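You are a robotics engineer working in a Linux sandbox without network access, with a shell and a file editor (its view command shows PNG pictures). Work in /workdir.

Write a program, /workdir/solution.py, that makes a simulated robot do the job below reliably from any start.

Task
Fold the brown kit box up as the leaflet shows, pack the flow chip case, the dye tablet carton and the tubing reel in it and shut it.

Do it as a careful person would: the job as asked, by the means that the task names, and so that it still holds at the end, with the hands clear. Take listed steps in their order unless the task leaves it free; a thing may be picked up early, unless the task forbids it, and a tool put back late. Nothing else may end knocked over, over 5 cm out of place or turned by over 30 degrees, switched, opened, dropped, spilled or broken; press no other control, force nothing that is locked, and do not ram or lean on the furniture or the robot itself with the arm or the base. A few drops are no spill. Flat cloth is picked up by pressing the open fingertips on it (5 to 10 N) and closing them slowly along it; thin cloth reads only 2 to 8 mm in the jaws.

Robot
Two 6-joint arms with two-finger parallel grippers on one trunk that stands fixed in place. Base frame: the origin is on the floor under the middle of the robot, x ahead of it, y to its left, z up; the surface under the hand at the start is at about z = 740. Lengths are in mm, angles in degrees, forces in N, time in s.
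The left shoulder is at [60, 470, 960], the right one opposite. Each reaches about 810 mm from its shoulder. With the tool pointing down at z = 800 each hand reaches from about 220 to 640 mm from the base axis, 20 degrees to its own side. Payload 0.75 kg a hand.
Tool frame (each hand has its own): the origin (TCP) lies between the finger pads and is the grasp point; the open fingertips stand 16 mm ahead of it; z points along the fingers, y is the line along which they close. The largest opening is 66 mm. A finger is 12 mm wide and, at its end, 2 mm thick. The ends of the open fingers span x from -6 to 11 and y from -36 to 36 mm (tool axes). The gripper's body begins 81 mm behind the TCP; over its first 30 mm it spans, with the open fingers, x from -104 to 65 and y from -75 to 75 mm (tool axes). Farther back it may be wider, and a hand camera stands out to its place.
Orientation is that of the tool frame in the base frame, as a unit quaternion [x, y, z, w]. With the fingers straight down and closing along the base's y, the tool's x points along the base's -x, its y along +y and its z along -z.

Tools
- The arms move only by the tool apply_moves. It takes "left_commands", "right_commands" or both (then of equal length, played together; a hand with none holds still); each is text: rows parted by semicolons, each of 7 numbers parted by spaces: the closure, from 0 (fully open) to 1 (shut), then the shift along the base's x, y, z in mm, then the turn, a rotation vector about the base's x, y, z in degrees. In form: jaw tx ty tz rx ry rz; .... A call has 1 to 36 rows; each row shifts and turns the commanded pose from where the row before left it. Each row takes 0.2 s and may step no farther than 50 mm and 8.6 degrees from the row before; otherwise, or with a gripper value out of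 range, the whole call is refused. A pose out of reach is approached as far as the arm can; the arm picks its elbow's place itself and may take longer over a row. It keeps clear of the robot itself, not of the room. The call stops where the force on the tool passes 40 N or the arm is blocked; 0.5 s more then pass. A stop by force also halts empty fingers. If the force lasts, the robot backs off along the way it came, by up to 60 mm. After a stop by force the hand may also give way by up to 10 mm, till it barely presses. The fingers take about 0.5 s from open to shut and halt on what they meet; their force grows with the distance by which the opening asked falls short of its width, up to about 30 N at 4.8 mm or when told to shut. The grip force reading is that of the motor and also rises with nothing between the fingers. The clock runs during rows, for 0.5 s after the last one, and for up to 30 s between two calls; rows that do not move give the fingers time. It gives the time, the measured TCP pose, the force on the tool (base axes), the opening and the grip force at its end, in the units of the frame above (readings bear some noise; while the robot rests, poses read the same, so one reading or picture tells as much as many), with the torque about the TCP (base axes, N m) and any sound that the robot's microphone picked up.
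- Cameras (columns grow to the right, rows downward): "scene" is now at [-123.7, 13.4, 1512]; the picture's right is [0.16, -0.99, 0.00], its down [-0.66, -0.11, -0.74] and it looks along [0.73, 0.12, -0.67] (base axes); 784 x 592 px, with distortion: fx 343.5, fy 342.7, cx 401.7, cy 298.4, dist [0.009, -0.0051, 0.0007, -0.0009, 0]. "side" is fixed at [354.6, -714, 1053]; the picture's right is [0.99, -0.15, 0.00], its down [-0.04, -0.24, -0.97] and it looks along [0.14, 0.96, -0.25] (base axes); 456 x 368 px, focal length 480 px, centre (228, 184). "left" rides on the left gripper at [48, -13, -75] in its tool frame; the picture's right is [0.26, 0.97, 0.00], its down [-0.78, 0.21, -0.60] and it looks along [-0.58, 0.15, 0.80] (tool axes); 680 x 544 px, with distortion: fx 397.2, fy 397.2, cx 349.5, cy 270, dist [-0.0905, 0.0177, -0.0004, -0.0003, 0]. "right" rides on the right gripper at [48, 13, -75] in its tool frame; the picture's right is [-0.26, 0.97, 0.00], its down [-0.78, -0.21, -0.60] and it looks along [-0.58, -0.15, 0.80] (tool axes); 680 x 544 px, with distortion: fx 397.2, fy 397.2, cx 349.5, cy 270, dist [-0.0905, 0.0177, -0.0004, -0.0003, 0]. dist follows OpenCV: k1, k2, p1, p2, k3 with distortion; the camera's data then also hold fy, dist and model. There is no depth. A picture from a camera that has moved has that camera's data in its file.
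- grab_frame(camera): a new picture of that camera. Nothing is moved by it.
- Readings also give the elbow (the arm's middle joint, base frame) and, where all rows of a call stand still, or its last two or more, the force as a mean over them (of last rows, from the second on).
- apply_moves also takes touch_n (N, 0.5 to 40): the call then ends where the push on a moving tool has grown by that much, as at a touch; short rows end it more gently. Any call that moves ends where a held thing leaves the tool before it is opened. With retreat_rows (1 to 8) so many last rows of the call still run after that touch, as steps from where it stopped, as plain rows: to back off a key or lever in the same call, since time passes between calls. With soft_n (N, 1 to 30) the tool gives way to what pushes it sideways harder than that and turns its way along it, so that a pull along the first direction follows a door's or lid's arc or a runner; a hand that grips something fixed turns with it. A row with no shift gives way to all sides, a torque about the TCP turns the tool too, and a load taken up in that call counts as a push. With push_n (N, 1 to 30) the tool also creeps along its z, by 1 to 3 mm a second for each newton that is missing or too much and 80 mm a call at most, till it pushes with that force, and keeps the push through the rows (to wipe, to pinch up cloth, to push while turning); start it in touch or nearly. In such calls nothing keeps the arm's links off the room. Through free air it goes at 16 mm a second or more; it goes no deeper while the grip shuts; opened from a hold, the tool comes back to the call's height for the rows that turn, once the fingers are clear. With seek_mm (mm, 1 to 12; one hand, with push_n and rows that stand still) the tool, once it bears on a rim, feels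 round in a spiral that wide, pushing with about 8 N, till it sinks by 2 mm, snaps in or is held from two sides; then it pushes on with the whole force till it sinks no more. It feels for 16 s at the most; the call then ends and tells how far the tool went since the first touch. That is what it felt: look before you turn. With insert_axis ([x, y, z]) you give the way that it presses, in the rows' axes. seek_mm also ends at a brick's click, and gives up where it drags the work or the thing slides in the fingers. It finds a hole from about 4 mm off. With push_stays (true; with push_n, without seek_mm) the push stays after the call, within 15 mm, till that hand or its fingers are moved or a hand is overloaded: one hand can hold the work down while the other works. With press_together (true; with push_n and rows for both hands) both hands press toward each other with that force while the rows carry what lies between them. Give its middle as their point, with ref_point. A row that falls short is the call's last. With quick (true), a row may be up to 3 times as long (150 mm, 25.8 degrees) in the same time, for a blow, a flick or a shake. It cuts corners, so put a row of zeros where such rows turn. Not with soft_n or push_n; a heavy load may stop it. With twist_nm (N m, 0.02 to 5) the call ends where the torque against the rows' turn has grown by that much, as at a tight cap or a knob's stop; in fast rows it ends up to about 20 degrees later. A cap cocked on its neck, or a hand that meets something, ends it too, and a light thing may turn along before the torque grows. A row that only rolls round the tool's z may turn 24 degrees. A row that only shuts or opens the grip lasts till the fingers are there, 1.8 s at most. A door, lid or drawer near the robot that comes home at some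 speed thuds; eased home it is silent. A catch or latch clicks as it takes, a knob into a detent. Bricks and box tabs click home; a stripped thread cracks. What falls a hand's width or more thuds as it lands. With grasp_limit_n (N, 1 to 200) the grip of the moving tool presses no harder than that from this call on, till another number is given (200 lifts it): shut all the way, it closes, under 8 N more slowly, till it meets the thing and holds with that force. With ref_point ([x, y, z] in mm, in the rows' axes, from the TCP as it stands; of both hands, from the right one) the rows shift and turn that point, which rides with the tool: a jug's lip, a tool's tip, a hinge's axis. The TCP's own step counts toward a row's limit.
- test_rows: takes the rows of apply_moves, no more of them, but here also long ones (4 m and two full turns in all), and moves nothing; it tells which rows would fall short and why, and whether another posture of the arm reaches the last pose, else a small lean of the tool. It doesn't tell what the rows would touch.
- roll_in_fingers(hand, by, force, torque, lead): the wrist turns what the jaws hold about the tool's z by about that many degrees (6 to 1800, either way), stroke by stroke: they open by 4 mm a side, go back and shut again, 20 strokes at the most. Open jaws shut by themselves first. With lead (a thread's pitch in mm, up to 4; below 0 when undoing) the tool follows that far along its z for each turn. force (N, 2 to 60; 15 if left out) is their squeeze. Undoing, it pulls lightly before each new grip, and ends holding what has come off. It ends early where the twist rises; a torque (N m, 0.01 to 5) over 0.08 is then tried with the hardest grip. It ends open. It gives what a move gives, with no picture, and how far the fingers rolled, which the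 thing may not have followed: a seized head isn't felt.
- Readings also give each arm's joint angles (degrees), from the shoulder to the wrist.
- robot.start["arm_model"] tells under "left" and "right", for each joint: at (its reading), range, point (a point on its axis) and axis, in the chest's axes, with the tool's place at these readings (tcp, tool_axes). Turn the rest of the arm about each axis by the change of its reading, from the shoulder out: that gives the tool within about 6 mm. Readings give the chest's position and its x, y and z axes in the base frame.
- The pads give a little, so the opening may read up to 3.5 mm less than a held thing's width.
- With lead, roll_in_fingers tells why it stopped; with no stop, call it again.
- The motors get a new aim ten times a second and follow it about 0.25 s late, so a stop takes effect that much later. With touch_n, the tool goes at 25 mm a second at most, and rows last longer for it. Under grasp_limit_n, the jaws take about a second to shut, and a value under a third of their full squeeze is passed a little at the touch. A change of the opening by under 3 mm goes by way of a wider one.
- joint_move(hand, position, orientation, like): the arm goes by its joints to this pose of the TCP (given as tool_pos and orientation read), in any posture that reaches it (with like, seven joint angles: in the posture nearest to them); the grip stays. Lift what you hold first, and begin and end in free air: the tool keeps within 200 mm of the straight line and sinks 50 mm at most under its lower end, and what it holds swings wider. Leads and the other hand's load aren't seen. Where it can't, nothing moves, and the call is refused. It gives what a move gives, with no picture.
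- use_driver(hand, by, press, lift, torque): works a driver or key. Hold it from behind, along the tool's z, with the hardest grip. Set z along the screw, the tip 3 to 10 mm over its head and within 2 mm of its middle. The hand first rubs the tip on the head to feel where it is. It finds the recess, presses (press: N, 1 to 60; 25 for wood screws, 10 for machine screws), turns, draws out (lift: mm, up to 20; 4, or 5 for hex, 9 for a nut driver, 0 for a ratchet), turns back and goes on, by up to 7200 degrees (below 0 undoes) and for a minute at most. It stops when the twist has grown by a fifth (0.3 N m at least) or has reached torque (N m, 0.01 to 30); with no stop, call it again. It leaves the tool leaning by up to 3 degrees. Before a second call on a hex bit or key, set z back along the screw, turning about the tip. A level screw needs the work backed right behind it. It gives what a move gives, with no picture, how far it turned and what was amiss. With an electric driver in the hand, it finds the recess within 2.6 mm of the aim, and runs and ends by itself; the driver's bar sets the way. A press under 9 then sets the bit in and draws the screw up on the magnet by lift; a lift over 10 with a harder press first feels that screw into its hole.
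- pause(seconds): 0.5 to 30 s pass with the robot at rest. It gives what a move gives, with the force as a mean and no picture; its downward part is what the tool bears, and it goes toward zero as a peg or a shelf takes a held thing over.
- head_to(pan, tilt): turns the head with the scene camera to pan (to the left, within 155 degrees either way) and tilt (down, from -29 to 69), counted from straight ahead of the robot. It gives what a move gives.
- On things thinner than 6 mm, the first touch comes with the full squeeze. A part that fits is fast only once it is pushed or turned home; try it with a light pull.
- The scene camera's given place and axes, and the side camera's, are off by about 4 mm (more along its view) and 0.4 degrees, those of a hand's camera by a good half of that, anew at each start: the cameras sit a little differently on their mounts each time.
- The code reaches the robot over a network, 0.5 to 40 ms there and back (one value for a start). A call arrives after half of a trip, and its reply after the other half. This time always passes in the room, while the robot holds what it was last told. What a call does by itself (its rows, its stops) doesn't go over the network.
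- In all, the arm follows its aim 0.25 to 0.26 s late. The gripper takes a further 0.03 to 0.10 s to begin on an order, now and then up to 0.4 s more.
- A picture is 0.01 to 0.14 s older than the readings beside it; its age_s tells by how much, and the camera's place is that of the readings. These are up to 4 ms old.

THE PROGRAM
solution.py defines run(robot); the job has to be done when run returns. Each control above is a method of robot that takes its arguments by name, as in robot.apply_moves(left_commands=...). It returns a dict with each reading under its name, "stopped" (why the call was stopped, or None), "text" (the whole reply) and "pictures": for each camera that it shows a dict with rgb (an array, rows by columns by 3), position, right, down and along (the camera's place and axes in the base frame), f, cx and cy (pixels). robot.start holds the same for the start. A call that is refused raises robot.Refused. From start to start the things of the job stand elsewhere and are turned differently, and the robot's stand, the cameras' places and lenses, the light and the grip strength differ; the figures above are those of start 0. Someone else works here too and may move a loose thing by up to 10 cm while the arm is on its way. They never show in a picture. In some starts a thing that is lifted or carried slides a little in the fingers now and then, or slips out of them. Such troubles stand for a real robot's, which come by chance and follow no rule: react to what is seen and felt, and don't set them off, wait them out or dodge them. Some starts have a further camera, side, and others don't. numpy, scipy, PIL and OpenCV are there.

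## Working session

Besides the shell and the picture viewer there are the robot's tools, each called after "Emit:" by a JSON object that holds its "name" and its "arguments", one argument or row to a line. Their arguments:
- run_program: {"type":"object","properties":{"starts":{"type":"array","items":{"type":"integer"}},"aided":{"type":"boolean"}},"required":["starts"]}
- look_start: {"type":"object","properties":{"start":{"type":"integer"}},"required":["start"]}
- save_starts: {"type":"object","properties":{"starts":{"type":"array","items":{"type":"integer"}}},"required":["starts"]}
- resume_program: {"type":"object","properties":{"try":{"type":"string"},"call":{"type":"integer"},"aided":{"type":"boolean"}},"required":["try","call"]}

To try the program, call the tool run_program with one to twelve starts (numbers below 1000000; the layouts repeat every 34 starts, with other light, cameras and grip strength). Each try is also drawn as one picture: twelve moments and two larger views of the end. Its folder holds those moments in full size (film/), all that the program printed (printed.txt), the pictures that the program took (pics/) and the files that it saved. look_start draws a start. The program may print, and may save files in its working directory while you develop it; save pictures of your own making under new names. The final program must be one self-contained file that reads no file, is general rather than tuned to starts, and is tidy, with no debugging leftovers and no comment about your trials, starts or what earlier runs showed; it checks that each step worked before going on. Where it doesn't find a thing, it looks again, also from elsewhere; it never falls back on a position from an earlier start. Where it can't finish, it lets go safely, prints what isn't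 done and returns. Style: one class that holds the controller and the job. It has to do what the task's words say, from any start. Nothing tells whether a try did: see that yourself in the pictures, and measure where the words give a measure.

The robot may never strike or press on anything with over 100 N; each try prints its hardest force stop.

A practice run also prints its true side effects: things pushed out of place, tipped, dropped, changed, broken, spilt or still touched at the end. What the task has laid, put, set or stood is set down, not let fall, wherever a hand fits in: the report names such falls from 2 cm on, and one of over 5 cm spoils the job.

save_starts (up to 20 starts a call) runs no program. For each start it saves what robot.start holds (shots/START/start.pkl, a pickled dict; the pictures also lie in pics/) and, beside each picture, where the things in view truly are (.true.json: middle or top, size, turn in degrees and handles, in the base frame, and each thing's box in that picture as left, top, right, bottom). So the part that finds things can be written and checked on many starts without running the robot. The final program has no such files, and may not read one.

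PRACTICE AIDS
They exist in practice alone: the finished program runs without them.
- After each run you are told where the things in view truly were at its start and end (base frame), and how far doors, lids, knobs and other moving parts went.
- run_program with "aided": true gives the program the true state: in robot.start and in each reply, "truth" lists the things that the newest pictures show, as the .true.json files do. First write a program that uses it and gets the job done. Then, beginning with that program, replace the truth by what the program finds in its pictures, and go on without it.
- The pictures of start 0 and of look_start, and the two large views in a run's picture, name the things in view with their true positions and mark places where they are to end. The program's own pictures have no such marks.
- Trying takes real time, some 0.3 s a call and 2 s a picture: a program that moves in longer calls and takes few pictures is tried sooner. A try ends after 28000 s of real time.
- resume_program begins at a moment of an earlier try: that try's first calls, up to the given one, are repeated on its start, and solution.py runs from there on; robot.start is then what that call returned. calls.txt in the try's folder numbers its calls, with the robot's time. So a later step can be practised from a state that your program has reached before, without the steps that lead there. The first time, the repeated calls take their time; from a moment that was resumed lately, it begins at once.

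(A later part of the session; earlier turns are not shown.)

```bash
cd /workdir && cat dev/kin.py dev/ctl.py
```

```text
import contextlib
import functools
import itertools
import math
import pickle
import re
import time
from collections import namedtuple

import cv2
import numpy as np
from scipy.optimize import least_squares
from scipy.spatial.transform import Rotation

HANDS = ("left", "right")
SIDE = {"left": 1.0, "right": -1.0}
OTHER = {"left": "right", "right": "left"}
EX, EY, EZ = np.eye(3)
SHOULDER = {"left": np.array([60.0, 470.0, 960.0]), "right": np.array([60.0, -470.0, 960.0])}
UPPER_ARM = np.array([59.55, 0.0, 300.0])
FOREARM, WRIST_TO_TCP = 300.0, 199.8
TIP = np.array([3.0, 0.0, 16.0])
TIP_WIDTH, TIP_THICKNESS = 9.5, 2.0
JOINT_AXES = (EZ, EY, EY, EZ, EY, EZ)
LINK_MASSES = ((1, (20, 0, 200), 0.8), (2, (0, 0, 110), 0.32), (3, (0, 0, -50), 0.41), (5, (0, 0, 83), 0.71))
OPENING = 66.0
DOWN = np.diag([-1.0, 1.0, -1.0])
JOINT_RANGE = np.array([[-170, -100, 20, -170, -100, -171], [170, 68, 170, 170, 123, 171]])
# How far each motor lags, in degrees: against its way, that per N m of load, per N m of weight, and at all times.
LEAD = np.array([[0.28, 0.1, 0.1, 0.08, 0.1, 0.25], [0, 0.105, 0.11, 0, 0, 0],
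                 [0, -0.16, -0.21, -1.0, -0.5, 0], [0.0] * 6])
LEAD_SPREAD = np.array([[0.1, 0.08, 0.08, 0.04, 0.04, 0.08], [1e-3, 0.025, 0.03, 1e-3, 1e-3, 1e-3],
                        [1e-3, 0.04, 0.06, 0.5, 0.5, 1e-3], [0.06, 0.15, 0.15, 0.06, 0.06, 0.06]])
STIFFNESS = np.array([1.7, 4.4, 3.6, 1.4, 1.4, 0.3])  # N m per degree
# Likely errors of the joints' readings, the arms' stands, the three cameras' mounts and the blank's place.
ERROR_SPREAD = np.array([3.0] * 12 + [3.0, 3.0, 0.7, 0.2, 0.2] * 2 + ([2.0] * 3 + [0.25] * 3) * 2
                        + [5.0] * 3 + [0.4] * 3 + [20.0, 20.0, 3.0, 5.0])

# A waypoint: the point between the fingers' ends, the tool's axes, the opening, the force to exert and the
# angles that the creases under the hand then have.
Way = namedtuple("Way", "p R opening force folds", defaults=(OPENING, np.zeros(3), {}))
# A working hand's path, the values that it was made from, and the path by which the other hand takes hold first.
Plan = namedtuple("Plan", "cost hand path values hold", defaults=(None,) * 4)
NOWHERE = np.zeros((0, 3))
LEANS = [(-48, 0, 48), (-48, 0, 48), (-100, 0, 100)]
# The hand from that point: how the fingers widen, their length, and the boxes of rail, bracket, camera and wrist.
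FLARE, FINGER = 0.4, 97.0
HAND = np.array([[(-33, -75, -130), (27, 75, -97)], [(-107, -25, -151), (-33, 25, -100)],
                 [(27, -36, -125), (74, 36, -78)], [(-38, -35, -250), (32, 35, -130)]], float)

TABLE_Z, CARD = 740.0, 3.0
CREASE = 160.0  # N mm that it takes to fold a long crease
SIZES = {"flow chip case": np.array([84.0, 36, 18]), "dye tablet carton": np.array([66.0, 38, 19]),
         "tubing reel": np.array([50.0, 50, 19])}
OUTLINE = [(0, -182.9), (27, -182.9), (29, -185.9), (60, -185.9), (62, -182.9), (76, -182.9), (78.9, -134),
           (84, -132.7), (120.7, -132.7), (130.8, -112.5), (130.8, -73), (132.7, -73), (132.7, 73), (130.8, 73),
           (130.8, 112.6), (120.7, 132.8), (84, 132.8), (78.3, 134.2), (92.9, 140.6), (106.4, 156.1),
           (120.2, 181.8), (120.2, 248.5), (78.9, 264.8), (79, 270.5), (72.8, 270.7), (60.6, 314.7), (0, 314.7)]
OUTLINE = np.array(OUTLINE + [(-u, v) for u, v in OUTLINE[-2:0:-1]], float)


# A panel of the blank: its parent, a point of its crease, the way it extends from there and its corners, all flat.
Panel = namedtuple("Panel", "parent crease outward corners")
PANELS = {
    "base": Panel(None, (0, 0), (0, 1), [(-81.5, -76.5), (81.5, -76.5), (81.5, 76.5), (-81.5, 76.5)]),
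    "front": Panel("base", (0, -76.5), (0, -1), [(83, -76.5), (-83, -76.5), (-83, -127.6), (83, -127.6)]),
    "top": Panel("front", (0, -127.6), (0, -1), [(79, -127.6), (-79, -127.6), (-79, -134.4), (79, -134.4)]),
    "inner": Panel("top", (0, -134.4), (0, -1), [(79, -134.4), (-79, -134.4), (-76, -182.9), (76, -182.9)]),
    "back": Panel("base", (0, 76.5), (0, 1), [(-83, 76.5), (83, 76.5), (83, 127.6), (-83, 127.6)]),
    "lid": Panel("back", (0, 127.6), (0, 1), [(-78, 127.6), (78, 127.6), (78, 270.5), (-78, 270.5)]),
    "flap": Panel("lid", (0, 270.5), (0, 1), [(-72.8, 270.5), (72.8, 270.5), (60.6, 314.7), (-60.6, 314.7)]),
}
PANELS.update({
    name + mark: Panel(parent.format(mark), (s * crease[0], crease[1]), (s * outward[0], outward[1]),
                       [(s * u, v) for u, v in corners[::s]])
    for name, parent, crease, outward, corners in (
        ("side", "base", (81.5, 0), (1, 0), [(81.5, 73), (81.5, -73), (132.7, -73), (132.7, 73)]),
        ("fear", "side{}", (107, -73.2), (0, -1),
         [(130.8, -73.2), (84, -73.2), (84, -132.7), (120.7, -132.7), (130.8, -112.5)]),
        ("bear", "side{}", (107, 73.2), (0, 1),
         [(84, 73.2), (130.8, 73.2), (130.8, 112.5), (120.7, 132.7), (84, 132.7)]),
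        ("wing", "lid", (77.1, 200), (1, 0),
         [(77.1, 265.5), (77.1, 133.7), (92.9, 140.6), (106.4, 156.1), (120.2, 181.8), (120.2, 248.5)]))
    for s, mark in ((1, "+"), (-1, "-"))})


FRONT_DONE = dict.fromkeys(("side+", "side-", "fear+", "fear-", "front", "top", "inner"), 90.0)


def unit(v):
    v = np.asarray(v, float)
    return v / np.linalg.norm(v)


def turn(axis, degrees):
    return cv2.Rodrigues(unit(axis) * math.radians(degrees))[0]


def pose(R=np.eye(3), p=(0, 0, 0)):
    T = np.eye(4)
    T[:3, :3], T[:3, 3] = R, p
    return T


def inverse(T):
    return pose(T[:3, :3].T, -T[:3, :3].T @ T[:3, 3])


def carry(T, points):
    return np.asarray(points, float) @ T[:3, :3].T + T[:3, 3]


def rotvec(R):
    return Rotation.from_matrix(R).as_rotvec(degrees=True)


def from_rotvec(v):
    return cv2.Rodrigues(np.radians(np.asarray(v, float)))[0]


def arm_frames(hand, q):
    """Frames of the six joints and of the TCP at the joint angles q."""
    frames, T = [], pose(p=SHOULDER[hand])
    for axis, offset, angle in zip(JOINT_AXES, (0 * EZ, 0 * EZ, UPPER_ARM, FOREARM * EZ, 0 * EZ, 0 * EZ), q):
        T = T @ pose(turn(axis, angle), offset)
        frames.append(T)
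    return frames + [T @ pose(p=WRIST_TO_TCP * EZ)]


def arm_angles(hand, T, like=(0, 0, 0, 0, 90, 0)):
    """Joint angles that put the TCP at T, in the posture nearest to like; None beyond the reach."""
    w = T[:3, 3] - WRIST_TO_TCP * T[:3, 2] - SHOULDER[hand]
    upper, far = np.linalg.norm(UPPER_ARM), np.linalg.norm(w)
    c = (far ** 2 - upper ** 2 - FOREARM ** 2) / (2 * upper * FOREARM)
    if abs(c) > 1:
        return None
    bend, crook = math.acos(c), math.atan2(UPPER_ARM[0], UPPER_ARM[2])
    lean = math.atan2(math.hypot(w[0], w[1]), w[2]) - math.atan2(FOREARM * math.sin(bend), upper + FOREARM * c)
    q = np.degrees([math.atan2(w[1], w[0]), lean - crook, bend + crook])
    M = (turn(EZ, q[0]) @ turn(EY, q[1] + q[2])).T @ T[:3, :3]
    wrist = np.degrees([math.atan2(M[1, 2], M[0, 2]), math.acos(np.clip(M[2, 2], -1, 1)),
                        math.atan2(M[2, 1], -M[2, 0])])
    flipped = wrap(wrist * [1, -1, 1] + [180, 0, 180])
    return np.concatenate([q, min(wrist, flipped, key=lambda a: np.abs(a[:2] - like[3:5]) @ [1, 2])])


def joint_torques(q, force=np.zeros(3)):
    """The torques, in N m, that the arm's weight and that a force at the fingers' ends put on the joints."""
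    frames = np.array(arm_frames("left", q))
    axes = np.einsum("nij,nj->ni", frames[:6, :3, :3], JOINT_AXES)

    def of(link, point, load):
        return np.cross(axes, carry(frames[link], point) - frames[:6, :3, 3]) @ load * (np.arange(6) <= link) / 1000

    return sum(of(link, centre, -9.81 * mass * EZ) for link, centre, mass in LINK_MASSES), of(6, TIP, force)


def wrap(degrees):
    return (np.asarray(degrees, float) + 180) % 360 - 180


def facing(along, closing):
    """Tool axes with the fingers pointing along and closing as nearly as can be along closing."""
    z = unit(along)
    x = unit(np.cross(closing, z))
    return np.column_stack([x, np.cross(z, x), z])


def project(cam, points):
    """Pixels of points in a camera's picture."""
    P = carry(inverse(cam["T"]), points)
    depth = np.maximum(P[..., 2], 1e-3)
    x, y = np.clip(P[..., 0] / depth, -1.6, 1.6), np.clip(P[..., 1] / depth, -1.6, 1.6)
    k1, k2, p1, p2, _ = cam["dist"]
    r = x * x + y * y
    g = 1 + k1 * r + k2 * r * r
    u = x * g + 2 * p1 * x * y + p2 * (r + 2 * x * x)
    v = y * g + p1 * (r + 2 * y * y) + 2 * p2 * x * y
    return np.stack([cam["f"] * u + cam["cx"], cam["fy"] * v + cam["cy"]], -1)


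def on_level(cam, pixels, z):
    """Where the rays through these pixels meet the level plane at the height z."""
    K = np.array([[cam["f"], 0, cam["cx"]], [0, cam["fy"], cam["cy"]], [0, 0, 1]])
    xy = cv2.undistortPoints(np.asarray(pixels, float).reshape(-1, 1, 2), K, cam["dist"]).reshape(-1, 2)
    rays = np.column_stack([xy, np.ones(len(xy))]) @ cam["T"][:3, :3].T
    return cam["T"][:3, 3] + rays * ((z - cam["T"][2, 3]) / rays[:, 2:])


def nudged(T, x):
    """T shifted by x[:3] and turned by x[3:], both in its own axes."""
    return T @ pose(from_rotvec(x[3:6]), x[:3])


def difference(A, B):
    """The nudge that takes A to B."""
    D = inverse(A) @ B
    return np.concatenate([D[:3, 3], rotvec(D[:3, :3])])


def panel_frame(name, angles):
    """The frame that takes the flat blank's points on this panel to where they are in the folded box."""
    panel = PANELS[name]
    if panel.parent is None:
        R = turn(EX, -angles.get("base", 0.0))
        return pose(R, (np.eye(3) - R) @ [*PANELS["lid"].crease, CARD / 2])
    pivot = np.array([*panel.crease, CARD / 2])
    R = turn(np.cross([*panel.outward, 0], EZ), angles.get(name, 0.0))
    return panel_frame(panel.parent, angles) @ pose(R, pivot - R @ pivot)


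def hinge_frame(name, angles):
    """A frame on a panel's crease: x is where the unfolded panel points, y lies along the crease, z is the way it folds."""
    panel = PANELS[name]
    x = np.array([*panel.outward, 0.0])
    return panel_frame(panel.parent, angles) @ pose(np.column_stack([x, np.cross(EZ, x), EZ]), [*panel.crease, CARD / 2])


def spoke(angle):
    """The direction, in a hinge's frame, of a panel folded by this angle."""
    return np.array([math.cos(math.radians(angle)), 0.0, math.sin(math.radians(angle))])


def steps(first, last, most):
    """From first to last in equal steps of at most this size."""
    return np.linspace(first, last, max(math.ceil(np.abs(np.subtract(last, first)).max() / most), 1) + 1)


def rim(corners, spacing):
    """Points round a polygon."""
    corners = np.asarray(corners, float)
    return np.vstack([steps(a, b, spacing)[1:] for a, b in zip(corners, np.roll(corners, -1, 0))])


def shell(low, high, spacing):
    """Points on the faces of a box."""
    grid = np.stack(np.meshgrid(*[steps(a, b, spacing) for a, b in zip(low, high)]), -1).reshape(-1, 3)
    return grid[(np.isclose(grid, low) | np.isclose(grid, high)).any(1)]


RIMS = {name: rim([(*corner, CARD / 2) for corner in panel.corners], 7) for name, panel in PANELS.items()}
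HAND_SHELL = np.vstack([shell(low, high, 40) for low, high in HAND])


def finger_corners(way, depths):
    """The corners of both fingers at these distances from their ends."""
    return np.array([(sx * min(TIP_WIDTH / 2 + FLARE * d, 30), sy * (way.opening / 2 + TIP_THICKNESS + FLARE * d), -d)
                     for d in depths for sx in (-1, 1) for sy in (-1, 1)]) @ way.R.T + way.p


def hand_points(way):
    return np.vstack([HAND_SHELL @ way.R.T + way.p, finger_corners(way, (0, 25, 50, 75))])


def clearance(way, points):
    """About how far the fingers and the rest of the hand are from the nearest of these points."""
    P = (points - way.p) @ way.R
    P = P[np.abs(P + [15, 0, 115]).max(1) < 170]
    x, y, d = np.abs(P[:, 0]), np.abs(P[:, 1]) - way.opening / 2, -P[:, 2]
    wide = (np.maximum(y - TIP_THICKNESS, x - TIP_WIDTH / 2) - FLARE * d) / math.hypot(1, FLARE)
    fingers = np.maximum.reduce([wide, -y, x - 30, -d, d - FINGER])
    beyond = np.maximum(HAND[:, :1] - P, P - HAND[:, 1:])
    body = np.linalg.norm(np.maximum(beyond, 0), axis=2) + np.minimum(beyond.max(2), 0)
    return fingers.min(initial=99), body.min(initial=99)


def short(value, wanted):
    """A penalty that is 0 from the wanted margin on, and 1 where none is left."""
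    return np.sum(np.maximum(1 - np.divide(value, wanted), 0) ** 2)


def between(a, b, t):
    return Way(a.p + t * (b.p - a.p), from_rotvec(t * rotvec(b.R @ a.R.T)) @ a.R,
               a.opening + t * (b.opening - a.opening), a.force + t * (b.force - a.force))


def drawn(way, by, opening):
    """The waypoint drawn back along the fingers."""
    return Way(way.p - by * way.R[:, 2], way.R, opening, folds=way.folds)


def raised(way, by):
    return Way(way.p + by * EZ, way.R, way.opening, folds=way.folds)


@functools.lru_cache(600)
def folded_rims(angles, folds):
    """Points on the edges of the panels named in folds and on those of the others, in the box's axes."""
    folds = dict(folds)
    rims = {name: carry(panel_frame(name, {**dict(angles), **folds}), RIMS[name]) for name in PANELS}
    return tuple(np.vstack([np.zeros((0, 3))] + [rims[name] for name in PANELS if (name in folds) == touched])
                 for touched in (True, False))


def jaws(H, point, face, lean, flip, opening, finger=0, force=(0, 0, 0), folds=None):
    """A waypoint in a hinge's frame, with the fingers' faces parallel to a panel that is folded by the angle face.

    The hand leans along the crease. At point ends the finger behind the fold (-1), the one ahead (1) or their middle."""
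    up, ahead, tipped = spoke(face), spoke(face + 90), spoke(lean)
    R = facing(-tipped[0] * up - tipped[2] * EY, flip * ahead)
    p = point - finger * ahead * opening / 2 + up * abs(tipped[2]) * TIP_WIDTH / 2
    return Way(carry(H, p), H[:3, :3] @ R, opening, H[:3, :3] @ force, folds or {})


def lowest(way):
    """How high over the table the fingers end."""
    return finger_corners(way, [0])[:, 2].min() - TABLE_Z


def slack(path):
    return [way._replace(force=np.zeros(3)) for way in path]


def leaning(flip, lean_x, lean_y, twist):
    """Tool axes that point down but for a lean about the base's x and y."""
    return from_rotvec([lean_x, lean_y, 0]) @ turn(EZ, twist + 90 * flip) @ DOWN


class KitPacker:
    """Controller of the two arms, and the job."""

    def __init__(self, robot):
        self.robot = robot
        self.reply = robot.start
        self.offset = {h: np.zeros(6) for h in HANDS}
        self.stand = {h: np.eye(4) for h in HANDS}
        self.mount = {h: np.zeros(6) for h in HANDS + ("scene",)}
        self.lead = {h: LEAD.copy() for h in HANDS}
        self.lags = {h: [] for h in HANDS}
        self.command, self.aim, self.posture, self.way, self.trim = {}, {}, {}, {}, {}
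        for hand in HANDS:
            self.take_over(hand, self.reply[hand + "_opening"])
        self.box, self.angles = np.eye(4), dict.fromkeys(PANELS, 0.0)
        self.things, self.furniture = {}, shell((110, -560, 770), (180, 560, 843), 25)
        self.rng, self.clicks = np.random.default_rng(0), 0

    # ------------------------------------------------------------------ arms

    def read_pose(self, hand):
        return pose(Rotation.from_quat(self.reply[hand + "_orientation"]).as_matrix(), self.reply[hand + "_tool_pos"])

    def read_angles(self, hand):
        s = -SIDE[hand]
        told = np.delete(self.reply[hand + "_joint angles"], 2) * [s, 1, 1, s, 1, s]
        finer = arm_angles(hand, self.read_pose(hand), told)
        return finer if finer is not None and np.abs(finer - told).max() < 2 else told

    def tip(self, hand, q=None):
        """The calibrated frame midway between the ends of the fingers."""
        q = self.read_angles(hand) if q is None else q
        return self.stand[hand] @ arm_frames(hand, q + self.offset[hand])[-1] @ pose(p=TIP)

    def take_over(self, hand, opening):
        """Go on from where the hand is."""
        T = self.tip(hand)
        self.command[hand], self.posture[hand] = self.read_pose(hand), self.read_angles(hand)
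        self.aim[hand] = Way(T[:3, 3], T[:3, :3], opening)
        self.way[hand], self.trim[hand] = np.zeros(6), np.zeros(6)

    def solve(self, hand, way, like=None):
        """Motor angles for a waypoint, or None."""
        like = (0, 0, 0, 0, 90, 0) if like is None else like + self.offset[hand]
        q = arm_angles(hand, inverse(self.stand[hand]) @ pose(way.R, way.p - way.R @ TIP), like)
        if q is None:
            return None
        q = q - self.offset[hand]
        return q if np.all(q > JOINT_RANGE[0]) and np.all(q < JOINT_RANGE[1]) else None

    def rows(self, paths, pace):
        """Cut the hands' paths into rows of at most pace mm that are played together."""
        rows = {h: [] for h in paths}
        for k in range(max(map(len, paths.values()))):
            ends, count = {}, 1
            for hand, path in paths.items():
                whole = [self.aim[hand]] + list(path)
                ends[hand] = a, b = [whole[min(i, len(path))] for i in (k, k + 1)]
                count = max(count, np.linalg.norm(b.p - a.p) / pace, abs(b.opening - a.opening) / (1.5 * pace),
                            np.linalg.norm(rotvec(b.R @ a.R.T)) / min(7.0, 1 + pace / 2),
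                            np.linalg.norm(b.force - a.force) / 6)
            for hand in paths:
                rows[hand] += [between(*ends[hand], t) for t in steps(0, 1, 1.001 / count)[1:]]
        return rows

    def plan(self, paths, pace=30):
        """The commanded poses for these paths, or None if the arms cannot follow them.

        Each motor is aimed beyond its goal by what friction, the arm's weight and the force asked take up."""
        plans = {}
        for hand, rows in self.rows(paths, pace).items():
            q, sense, plans[hand] = self.posture[hand], self.way[hand], []
            for way in rows:
                goal = self.solve(hand, way, q)
                if goal is None or np.abs(goal - q).max() > 25:
                    return None
                goal = goal + self.trim[hand]
                q, sense = goal, np.clip(sense + (goal - q) / 0.05, -1, 1)
                weight, push = joint_torques(q, way.force)
                causes = [0.85 * sense, 0.85 * sense * np.abs(weight - push), weight, np.ones(6)]
                lead = (self.lead[hand] * causes).sum(0) + push / STIFFNESS
                plans[hand].append((arm_frames(hand, q + lead)[-1], way, q, sense))
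        return plans

    def spell(self, hand, plan):
        """The text of a plan's rows, which count as commanded from now on."""
        lines = []
        for T, self.aim[hand], self.posture[hand], self.way[hand] in plan:
            before = self.command[hand]
            shift, spin = T[:3, 3] - before[:3, 3], rotvec(T[:3, :3] @ before[:3, :3].T)
            shift *= 49.9 / max(np.linalg.norm(shift), 49.9)
            spin *= 8.5 / max(np.linalg.norm(spin), 8.5)
            row = np.round([1 - np.clip(self.aim[hand].opening / OPENING, 0, 1), *shift, *spin], 3)
            lines.append(" ".join(f"{v:.3f}" for v in row))
            self.command[hand] = pose(from_rotvec(row[4:]) @ before[:3, :3], before[:3, 3] + row[1:4])
        return "; ".join(lines)

    def move(self, paths, pace=30, **options):
        """Lead the hands through their waypoints. Card that slides out between the fingers does not end the move."""
        plans = self.plan(paths, pace)
        if plans is None:
            raise RuntimeError(f"no reach to {[np.round(path[-1].p).tolist() for path in paths.values()]}")
        while any(plans.values()):
            self.reply = self.robot.apply_moves(**{h + "_commands": self.spell(h, plans[h][:36]) for h in plans}, **options)
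            self.clicks += self.reply.get("heard", "").count("click")
            done, stopped = 36, self.reply["stopped"] or "out of reach" * ("out of reach" in self.reply["text"])
            if "held thing" in stopped:
                self.note('stop', stopped[:30])
                for hand in HANDS:
                    self.anchor(hand)
                count = max(map(len, plans.values()))
                done = min(int((re.findall(r"row (\d+)", stopped) or [36])[0]), count - 1)
                plans = {h: plans.get(h) or self.plan({h: [self.aim[h]]})[h] * count for h in HANDS}
            elif stopped:
                for hand in HANDS:
                    self.take_over(hand, self.aim[hand].opening)
                raise RuntimeError("a move ended early: " + stopped)
            plans = {h: plan[done:] for h, plan in plans.items()}

    def learn_lag(self, hand):
        """Refit the lead to what the motors, at rest in free air, have lagged behind their commands."""
        q, before = self.read_angles(hand), self.lead[hand].copy()
        weight = joint_torques(q)[0]
        causes = [self.way[hand], self.way[hand] * np.abs(weight), weight, np.ones(6)]
        self.lags[hand].append(causes + [arm_angles(hand, self.command[hand], q) - q])
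        seen = np.array(self.lags[hand][-40:])
        for i in range(6):
            A, prior = seen[:, :4, i], np.diag((0.2 / LEAD_SPREAD[:, i]) ** 2)
            self.lead[hand][:, i] = np.linalg.solve(A.T @ A + prior, A.T @ seen[:, 4, i] + prior @ LEAD[:, i])
        self.lead[hand][:2] = np.maximum(self.lead[hand][:2], 0)
        change = ((before - self.lead[hand]) * causes).sum(0)
        self.trim[hand], self.posture[hand] = self.trim[hand] + change, self.posture[hand] + change

    def miss(self, hand):
        return self.tip(hand)[:3, 3] - self.aim[hand].p

    def correct(self, hand, gain, most):
        """Trim the later commands, by so many degrees at most, against what the motors now lack."""
        lack = self.solve(hand, self.aim[hand], self.posture[hand]) - self.read_angles(hand)
        self.trim[hand] = np.clip(self.trim[hand] + gain * lack, -most, most)

    def reach(self, hand, path, within=1.0):
        """Move through free air, slow down and come to rest this near to the goal."""
        self.trim[hand] = np.zeros(6)
        rows = [self.aim[hand]] + self.rows({hand: path}, 40)[hand]
        self.move({hand: rows[1:-1] + [between(*rows[-2:], t) for t in (0.5, 0.8, 0.95, 1)]}, 45)
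        self.learn_lag(hand)
        for _ in range(3):
            if np.linalg.norm(self.miss(hand)) > within:
                self.correct(hand, 0.8, 1.5)
                self.move({hand: rows[-1:]})

    def follow(self, hand, path, pace, most=0.8):
        """Go from waypoint to waypoint, making up for what the card holds the hand back."""
        for way in path:
            self.move({hand: [way]}, pace)
            self.correct(hand, 0.5, most)

    def park_pose(self, hand):
        return Way(np.array([370.0, SIDE[hand] * 420, 1000]), DOWN)

    def anchor(self, hand):
        """Command the hand to where it is, so that later rows count from a known pose."""
        q = self.read_angles(hand)
        T = arm_frames(hand, q + self.lead[hand][2] * joint_torques(q)[0] + self.lead[hand][3])[-1]
        self.reply = self.robot.joint_move(hand=hand, position=T[:3, 3].tolist(),
                                           orientation=Rotation.from_matrix(T[:3, :3]).as_quat().tolist())
        self.command[hand], self.way[hand] = T, np.zeros(6)
```

```bash
cd /workdir && cat dev/plan.py dev/job.py
```

```text
    # ------------------------------------------------------------------ choosing poses

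    def card_points(self, folds):
        """Points on the edges of the panels that have these new angles, and on those of all others."""
        touched, others = folded_rims(tuple(self.angles.items()), tuple((n, round(a)) for n, a in folds.items()))
        return carry(self.box, touched), carry(self.box, others)

    def room_points(self):
        return np.vstack([self.furniture] + [carry(T, shell(-SIZES[name] / 2, SIZES[name] / 2, 10))
                                             for name, T in self.things.items()])

    def cost(self, hand, path, room, other, limit=np.inf):
        """How near a path comes to the arm's limits, to the room and to the other hand: 0 is easy, 1 is barely to be done."""
        worst, q = 0.0, None
        for way in path[::-2] + path[:1]:
            q = self.solve(hand, way)
            if q is None or q[4] < 0:
                return np.inf
            touched, others = self.card_points(way.folds)
            worst = max(worst, short([*(JOINT_RANGE[1] - q), *(q - JOINT_RANGE[0]), q[4] - 12], 18)
                        + short((HAND_SHELL @ way.R[2]).min() + way.p[2] - TABLE_Z - 5, 25)
                        + short(clearance(way, room), (12, 30)) + short(np.subtract(clearance(way, other), 12), 35)
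                        + short(np.add(clearance(way, others), (2, 0)), (6, 20))
                        + short(np.add(clearance(way, touched), (7, 0)), (5, 15)))
            if worst > limit:
                break
        return worst

    def choose(self, hands, make, ranges, other=NOWHERE, tries=160):
        """The best plan that make gives for values in these ranges (low, liked, high)."""
        low, liked, high = np.array(ranges, float).T
        room, best = self.room_points(), Plan(np.inf)
        for k in range(tries):
            hand, flip = hands[k // 2 % len(hands)], (-1) ** k
            x = liked if k < 2 * len(hands) else self.rng.uniform(low, high)
            if k > tries / 2 and best.hand:
                hand, (flip, *x) = best.hand, best.values
                x = np.clip(self.rng.normal(x, (high - low) * (1.1 - k / tries) / 3), low, high)
            path = make(flip, *x)
            cost = 0.2 * np.sum(((x - liked) / (high - low)) ** 2)
            cost += self.cost(hand, path, room, other, best.cost - cost)
            if cost < best.cost:
                best = Plan(cost, hand, path, (flip, *x))
        return best

    def pressing(self, panel, us, vs, force, against=np.zeros(3), height=8):
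        """A task: press shut fingers on a panel, within these ranges on the blank, till it lies on the table."""
        def make(flip, u, v, lean_x, lean_y, twist):
            way = Way(carry(self.box, [u, v, CARD]), leaning(flip, lean_x, lean_y, twist), 0.0, folds={panel: 0.0})
            way = raised(way, CARD - lowest(way))
            return [raised(way, height), way, way._replace(force=-force * EZ), way._replace(force=against - force * EZ)]
        return make, [us, vs, *LEANS]

    def pinching(self, name, radius, angle, along, aside=0.0):
        """A task: take a wall between the fingers, down to this distance from its crease."""
        H = self.hinge(name)

        def make(flip, place, lean):
            way = jaws(H, radius * spoke(angle) + place * EY + aside * spoke(angle + 90), angle, lean, flip, 0.0,
                       folds=FRONT_DONE if name == "front" else {name: angle})
            return [drawn(way, (66 - radius) / spoke(lean)[0], 34), drawn(way, 0, 34), way, way]
        return make, [along, (-48, 0, 48)]

    def front_grip(self):
        return self.pinching("front", 12, 90, (-40, 0, 40), 3.4)

    def team(self, hands, work, hold, avoid=NOWHERE):
        """The best plan for one of these hands to do the first task while the other hand does the second."""
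        best, apart = Plan(np.inf), {}
        middle = hold[0](1, *np.array(hold[1])[:, 1])[-1].p
        for attempt, hand in itertools.product(range(4), hands):
            if best.cost < 0.15 * attempt:
                break
            if attempt % 2 == 0:
                apart[hand] = shell(*middle + np.outer([-1, 1], [60, 20, 60]) + [0, -SIDE[hand] * (130 - 25 * attempt), 120], 30)
            first = self.choose([hand], *work, np.vstack([apart[hand], avoid]))
            if first.hand is None:
                continue
            path = first.path
            moved = np.vstack([self.card_points(way.folds)[0] for way in path[::-2]])
            swept = np.vstack([hand_points(way) for way in path[::-2] + [raised(path[0], 40)]])
            self.furniture, kept = np.vstack([self.furniture, moved[moved[:, 2] > TABLE_Z + 10]]), self.furniture
            second = self.choose([OTHER[hand]], *hold, swept, 60 * len(hold[1]))
            self.furniture = kept
            if second.hand:
                apart[hand] = hand_points(second.path[-1])
                cost = self.cost(hand, path, self.room_points(), avoid) + second.cost
                best = min(best, first._replace(cost=cost, hold=second.path), key=lambda plan: plan.cost)
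        return best

    def glide(self, hand, a, b):
        """Waypoints from a to b with all joints turning evenly."""
        ends = [self.solve(hand, way) for way in (a, b)]
        if ends[0] is None or ends[1] is None:
            return None
        count = max(np.abs(ends[1] - ends[0]) @ [1, 1, 1, 0.7, 0.7, 0.7] / 9, 1)
        frames = [(t, self.tip(hand, ends[0] + t * (ends[1] - ends[0]))) for t in steps(0, 1, 1 / count)[1:]]
        return [Way(T[:3, 3], T[:3, :3], a.opening + t * (b.opening - a.opening)) for t, T in frames]

    def backed(self, hand, way, up, back):
        """The waypoint raised and drawn back along the fingers, or less of it if the arm does not reach that."""
        toward = unit((SHOULDER[hand] - way.p) * [1, 1, 0])
        for inward in (0, 0.2, 0.5, 1):
            moved = Way(way.p + up * (EZ + inward * toward) - back * way.R[:, 2], way.R, way.opening)
            if self.solve(hand, moved) is not None:
                return moved
        return Way(*way[:3])

    def travel(self, hand, goal, within=1.0):
        """Go through free air to a waypoint, over whatever is in the way."""
        goal, start = Way(*goal[:3]), Way(*self.aim[hand][:3])
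        other, best = hand_points(self.aim[OTHER[hand]]), (np.inf, None)
        around = np.vstack([self.room_points(), self.card_points({})[1]])
        for height, back, aside in itertools.product((0, 90, 140, 210, 280), (0, 50), (False, True)):
            stops = [self.backed(hand, w, max(TABLE_Z + height - w.p[2] + back * w.R[2, 2], 0), back) for w in (start, goal)]
            stops[1:1] = [self.park_pose(hand)._replace(opening=goal.opening)] * aside
            legs = [self.glide(hand, a, b) for a, b in zip(stops, stops[1:])]
            if None in legs or best[0] < height / 3000 + aside / 5:
                continue
            out, home = (self.backed(hand, w, 0, back) for w in (start, goal))
            path = [out, stops[0], *sum(legs, []), home, goal]
            path = [a for a, b in zip(path, path[1:]) if np.abs(a.p - b.p).max() + 50 * np.abs(a.R - b.R).max() > 1] + [goal]
            cost = 0.0
            for way in self.rows({hand: path}, 25)[hand]:
                free = np.clip(min(np.linalg.norm(way.p - w.p) for w in (start, goal)) / 80, 0.05, 1)
                cost = max(cost, short(np.add(clearance(way, around), 25 * (1 - free)), 25)
                           + short(np.subtract(clearance(way, other), 10), 25)
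                           + short(hand_points(way)[:, 2].min() - TABLE_Z + 30 * (1 - free), 30))
            best = min(best, (cost + height / 3000 + back / 2000 + aside / 5, path), key=lambda b: b[0])
        if best[0] > 2.5:
            raise RuntimeError(f"no free way for the {hand} hand")
        self.reach(hand, best[1], within)

    def park(self, *hands):
        for hand in hands:
            if np.linalg.norm(self.aim[hand].p - self.park_pose(hand).p) > 5:
                self.travel(hand, self.park_pose(hand), 50)
                self.anchor(hand)

    @contextlib.contextmanager
    def holding(self, plan):
        """Keep the plan's hold while its work is done."""
        self.note('plan', plan.cost, plan.hand, np.round(plan.values or 0))
        if plan.cost > 1.5:
            raise RuntimeError("the hands do not get at the box")
        holder = OTHER[plan.hand]
        self.travel(holder, plan.hold[0], 4)
        self.move({holder: plan.hold[1:]}, 6)
        yield plan
        self.move({holder: plan.hold[1::-1] + [raised(plan.hold[0], 15)]}, 6)

    # ------------------------------------------------------------------ ways to fold

    def hinge(self, name, folds=()):
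        return self.box @ hinge_frame(name, {**self.angles, **dict(folds)})

    def sweeping(self, name, length, angles, depths, preload=0.0, fork=False, **folds):
        """Makes the paths on which the face of one finger takes a panel by its edge and leads it round its crease."""
        H = self.hinge(name, folds)
        return self.stroking(H, [(length, a, depth, {**folds, name: a}) for a, depth in np.broadcast(angles, depths)], preload, fork)

    @staticmethod
    def stroking(H, stages, preload=0.0, fork=False):
        """The same for an edge whose stages are given: distance and angle from a hinge, the finger's depth, the folds."""
        def make(flip, along, tilt, lean, opening=OPENING):
            path, face = [], 90 - tilt
            for length, a, depth, folds in stages:
                out, on = spoke(a), spoke(a + 90)
                point = length * out - CARD / 2 * on + along * EY - depth * spoke(max(a, face))
                force = -preload * out * np.clip((70 - a - tilt) / 20, 0, 1)
                if fork:
                    face, gap = max(face, a), spoke(max(face - a, 0))
                    opening = min((depth * gap[2] + CARD) / gap[0], OPENING)
                else:
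                    force = force + min(a / 12, 1) * CREASE / (length - depth * (a > face)) * on
                path.append(jaws(H, point, face, lean, flip, opening, -1, force, folds))
            first = path[0]
            return [Way(first.p + 10 * H[:3, 0], first.R, first.opening, folds=first.folds)] + path
        return make

    def roles(self):
        """The hands on the side of the front wall and on that of the lid."""
        return HANDS if self.box[1, 1] < 0 else HANDS[::-1]

    def wait(self, seconds):
        self.reply = self.robot.pause(seconds=seconds)

    def let_go(self, hand, opening, back=35):
        way = Way(self.aim[hand].p, self.aim[hand].R, opening)
        self.move({hand: [way, way._replace(p=way.p - back * way.R[:, 2])]}, 8)

    def ease_back(self, hand, path, name, angle):
        """Follow a panel back as far as it springs: let go at once, it would swing too far and lose its set."""
        self.move({hand: slack([way for way in path[:0:-1] if way.folds[name] >= angle])}, 7)

    def scoop(self, hand, path, name, push):
        """Slide a finger along the table to an edge and lift it, pushing at it all the while. False if it slips off."""
        beside = path[0]
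        self.travel(hand, raised(beside, 8), 3)
        self.move({hand: [raised(beside, -2.5 - lowest(beside))] * 2}, 3)
        rise = self.tip(hand)[2, 3] - 0.3 - beside.p[2]
        path = [way._replace(p=way.p + rise * EZ) for way in path]
        self.move({hand: slack(path[:2])}, 3)
        more = 0.0
        for way in (way for way in path[1:] if way.folds[name] < 25):
            inward = -self.hinge(name)[:3, :3] @ spoke(way.folds[name])
            self.move({hand: [way._replace(force=way.force + more * inward)]}, 3)
            self.note(' a%d' % way.folds[name], more, -inward @ self.reply[hand + "_force"], self.miss(hand) @ inward)
            if self.miss(hand) @ inward > 10:
                return False
            more = np.clip(more + 0.7 * (push + inward @ self.reply[hand + "_force"]), 0, 3)
        return True

    def lift(self, plan, name, length, peak, push=8):
        """Raise a panel that lies flat: first by friction, so little that it cannot slip, then from beneath."""
        hand, values = plan.hand, plan.values
        for _ in range(4):
            height = length * spoke(self.angles[name])[2]
            angles = steps(self.angles[name], peak if height > 4 else 20, 5)
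            depths = np.clip(np.maximum(height - 0.7, (angles - 45) / 2), -0.7, max(height, 13))
            path = self.sweeping(name, length, angles, depths, push)(*values)
            if not self.scoop(hand, path, name, push):
                self.angles[name], push = 0.0, push + 1
                self.move({hand: [raised(self.aim[hand], 10)]}, 8)
            elif height > 4:
                self.move({hand: [way for way in path if way.folds[name] >= 25]}, 6)
                return path
            else:
                self.wait(3)
                self.move({hand: path[:1:-1] + [raised(path[2], 0), raised(path[0], path[2].p[2] - path[0].p[2])]}, 3)
                self.angles[name] = 5.0
                self.say('pried', hand)
        raise RuntimeError(f"the {name} panel slips off the finger")

    def cock_lid(self, peak):
        """Bend the lid up a little, so that a press on it tips the rest of the blank off the table."""
        work = (self.sweeping("lid", 187.1, steps(0, peak, 16), -0.7, flap=0),
                [(-48, 0, 48), (10, 20, 30), (-35, 0, 35), (36, 45, 66)])
        hold = self.pressing("back", (-65, 0, 65), (95, 108, 116), 24, 4 * self.box[:3, 1])
        with self.holding(self.team(self.roles()[1:], work, hold)) as plan:
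            hand, path = plan.hand, self.lift(plan, "lid", 187.1, peak)
            self.wait(5)
            self.say('peak', hand)
            self.ease_back(hand, path, "lid", 0.4 * peak)
            self.tipped = 15
            self.move({hand: [raised(self.aim[hand], 0)._replace(p=self.aim[hand].p + 20 * self.box[:3, 1])]}, 8)

    def start_side(self, name):
        """Tip the blank by its lid, take the side between the fingers and close them: that bends it up."""
        work = (self.sweeping(name, 51.2, steps(0, 90, 7), 19, 2, True, base=self.tipped),
                [(-52, -25 * PANELS[name].outward[0], 52), (15, 35, 45), (-50, 0, 50)])
        hold = self.pressing("lid", (-50, 0, 50), (175, 195, 240), 18, height=55)
        with self.holding(self.team(self.roles()[:1], work, hold)) as (_, hand, path, _, _):
            self.say('tipped', OTHER[hand])
            self.travel(hand, raised(path[0], 8), 3)
            self.move({hand: path[:2]}, 4)
            self.say('under', hand, hand)
            self.move({hand: path[2:7]}, 3)
            self.say('half', hand, hand)
            self.move({hand: path[7:]}, 3)
            self.say('forked', hand, hand)
            self.ease_back(hand, path, name, 30)
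            self.let_go(hand, 45)

    def fold_side(self, name, peak=146):
        work = (self.sweeping(name, 51.2, steps(self.angles[name] - 4, peak, 8), 14, 3,
                              **{ear + name[-1]: 0 for ear in ("fear", "bear")}),
                [(-25, 0, 25), (0, 12, 30), (-40, 0, 40), (34, 40, 50)])
        hold = self.pressing("base", (-55, 0, 55), (-30, 0, 30), 24, 3 * self.hinge(name)[:3, 0])
        with self.holding(self.team(HANDS, work, hold)) as (_, hand, path, _, _):
            self.travel(hand, raised(path[0], 20), 3)
            self.follow(hand, path, 6)
            self.wait(9)
            self.say('peak', hand)
            self.ease_back(hand, path, name, 70)
            self.let_go(hand, path[0].opening + 8)

    def fold_ear(self, name, peak):
        """Push an ear round with the shut fingers."""
        side = PANELS[name].parent
        locked = name.startswith("bear")
        H = self.hinge(name, {side: 89 if locked else 85})
        up, first = np.sign(H[2, 1]), self.angles[name] - 12

        def make(flip, radius, lean_x, lean_y, twist):
            R = leaning(flip, lean_x, lean_y, twist)
            corners = finger_corners(Way(np.zeros(3), H[:3, :3].T @ R, 0), (0, 16))
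            path = []
            for a in steps(first, peak, 14):
                on = spoke(a + 90)
                point = radius * spoke(a) + up * 9 * EY - (CARD / 2 + (corners @ on).max()) * on
                path.append(Way(carry(H, point), R, 0.0, H[:3, :3] @ on * 1.2 * (a > first + 15), {name: max(a, first + 12)}))
            return path

        work = make, [(36, 42, 46), (-35, 0, 35), (-35, 0, 35), (-90, 0, 90)]
        hold = self.front_grip() if locked else self.pinching(side, 22, 85, (-50, 0, 50))
        with self.holding(self.team(HANDS, work, hold)) as (_, hand, path, _, _):
            self.say('held', OTHER[hand])
            self.travel(hand, raised(path[0], 25), 3)
            self.follow(hand, path, 8)
            self.wait(3)
            self.say('peak', hand)
            back = slack([way for way in path[::-1] if way.folds[name] > 0.45 * peak])
            self.move({hand: back + [raised(back[-1], 30)]}, 10)
            self.say('back', OTHER[hand])

    def raise_front(self):
        """Lift the front wall by the inner wall's edge and lead it up against the ears."""
        work = (self.sweeping("front", 106.4, steps(0, 96, 24), (-0.7, 5, 5, 10, 13), inner=0),
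                [(-18, 0, 18), (10, 20, 30), (-35, 0, 35), (36, 42, 50)])
        hold = self.pressing("base", (-45, 0, 45), (0, 30, 62), 24, -4 * self.box[:3, 1])
        with self.holding(self.team(self.roles()[:1], work, hold)) as plan:
            path = self.lift(plan, "front", 106.4, 96)
            self.say('up', plan.hand)
            self.ease_back(plan.hand, path, "front", 45)
            self.let_go(plan.hand, path[0].opening + 8)

    def roll_over(self):
        """Push the inner wall over the ears with one finger, squeeze it against the other and rock its tabs home."""
        G, clicks = self.hinge("top", {"front": 90}), self.clicks
        front, rolled = self.angles["front"] - 12, min(self.angles["top"] + self.angles["inner"], 80)
        stages = ([(a, rolled) for a in steps(front, 90, 12)]
                  + [(90, a) for a in (*steps(rolled, 100, 10)[1:], 116, 130, 142)])

        def roll(flip, along, tilt, lean):
            path = []
            for a, b in stages:
                top = min(0.7 * b, 68)
                folds = {"fear+": 90, "fear-": 90, "front": a, "top": top, "inner": b - top}
                T = inverse(G) @ self.box @ panel_frame("inner", folds)
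                point, face = carry(T, [along, -170, 0]) - TIP_THICKNESS * EZ * (b < 80), -tilt * min((150 - b) / 50, 1)
                opening = 48 if b <= 100 else (point - [1.5, 0, -3]) @ spoke(face + 90)
                path.append(jaws(G, point, face, lean, flip, opening, 1, 4 * T[:3, 2] if b < 90 else -5 * EX, folds))
            return path + [jaws(G, [-5, point[1], 3.4] - 33 * spoke(face), face, lean, flip, 0.0, 0, -3 * EX, FRONT_DONE)
                           for face in (0, -12, 18)]

        work, hold = (roll, [(-30, 0, 30), (14, 20, 30), (-30, 0, 30)]), self.pressing("base", (-45, 0, 45), (10, 40, 62), 20)
        with self.holding(self.team(self.roles()[:1], work, hold)) as (_, hand, (*path, upright, out, inward), _, _):
            self.travel(hand, raised(path[0], 30), 3)
            self.follow(hand, path[:-3], 5, 1.0)
            self.say('100', hand, hand)
            self.follow(hand, path[-3:], 5, 1.0)
            self.say('142', hand, hand)
            self.move({hand: [between(path[-1], upright, t)._replace(opening=0) for t in (0, 0.3, 0.6, 1, 1, 1, 1)]}, grasp_limit_n=10)
            self.say('squeezed', hand, hand)
            for attempt in range(4):
                jammed = self.reply[hand + "_opening"] > 14
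                self.move({hand: [out]}, 4, grasp_limit_n=200 if jammed else 8)
                self.say('out', hand, hand)
                self.move({hand: [out, out, inward, upright]}, 4, grasp_limit_n=200)
                self.say('rocked', hand, hand)
                if self.clicks > clicks:
                    break
            self.let_go(hand, 60, 50)

    def prop_lid(self, back=66, lid=40):
        """Lift the lid by its end till it and the back wall stay well up."""
        stages, last = [], "flap" if self.angles["flap"] < 45 else "lid"
        for a, b in steps([self.angles["back"], self.angles["lid"]], [back, max(lid, self.angles["lid"])], 5):
            folds = {"back": a, "lid": b, "flap": self.angles["flap"]}
            x, _, z = carry(inverse(hinge_frame("back", {})) @ panel_frame(last, folds), [0, PANELS[last].corners[2][1], CARD / 2])
            stages.append((math.hypot(x, z), math.degrees(math.atan2(z, x)), min(z - 2, 30), folds))
        work = self.stroking(self.hinge("back"), stages), [(-35, 0, 35), (20, 35, 45), (-35, 0, 35)]
        hold = self.pressing("base", (-40, 0, 40), (-35, -20, 0), 15)
        with self.holding(self.team(self.roles()[1:], work, hold)) as (_, hand, path, _, _):
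            self.travel(hand, raised(path[0], 10), 3)
            self.move({hand: path}, 10)
            self.wait(3)
            self.say('peak', hand)
            self.ease_back(hand, path, "back", 0.4 * back)
            self.let_go(hand, OPENING, 50)

    def lead_panel(self, name, radius, ranges, *poses):
        """Take a panel of the lid between the fingers and lead it through these sets of the creases' angles."""
        names = sorted({name, *poses[0]})
        keys = [[self.angles[n] for n in names]] + [[pose.get(n, self.angles[n]) for n in names] for pose in poses]
        legs = [[dict(zip(names, folds)) for folds in steps(a, b, 10)] for a, b in zip(keys, keys[1:])]
        stages = [(self.hinge(name, folds), folds) for leg in legs for folds in leg]

        def make(flip, along, lean):
            path = [jaws(H, radius * spoke(folds[name]) + along * EY, folds[name], lean, flip, 0.0, folds=folds) for H, folds in stages]
            return [drawn(path[0], 0, 50)] + path

        with self.holding(self.team(self.roles()[1:], (make, ranges), self.front_grip())) as (_, hand, path, _, _):
            out = 75 if name == "lid" else 40
            self.travel(hand, drawn(path[0], out, 50), 3)
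            self.move({hand: path[:2] + path[1:2]}, 10)
            self.say('gripped', hand)
            self.move({hand: path[1:-len(legs[-1])]}, 8)
            self.wait(3)
            self.say('peak', hand)
            self.move({hand: path[-len(legs[-1]):]}, 8)
            self.let_go(hand, 50, out)
```

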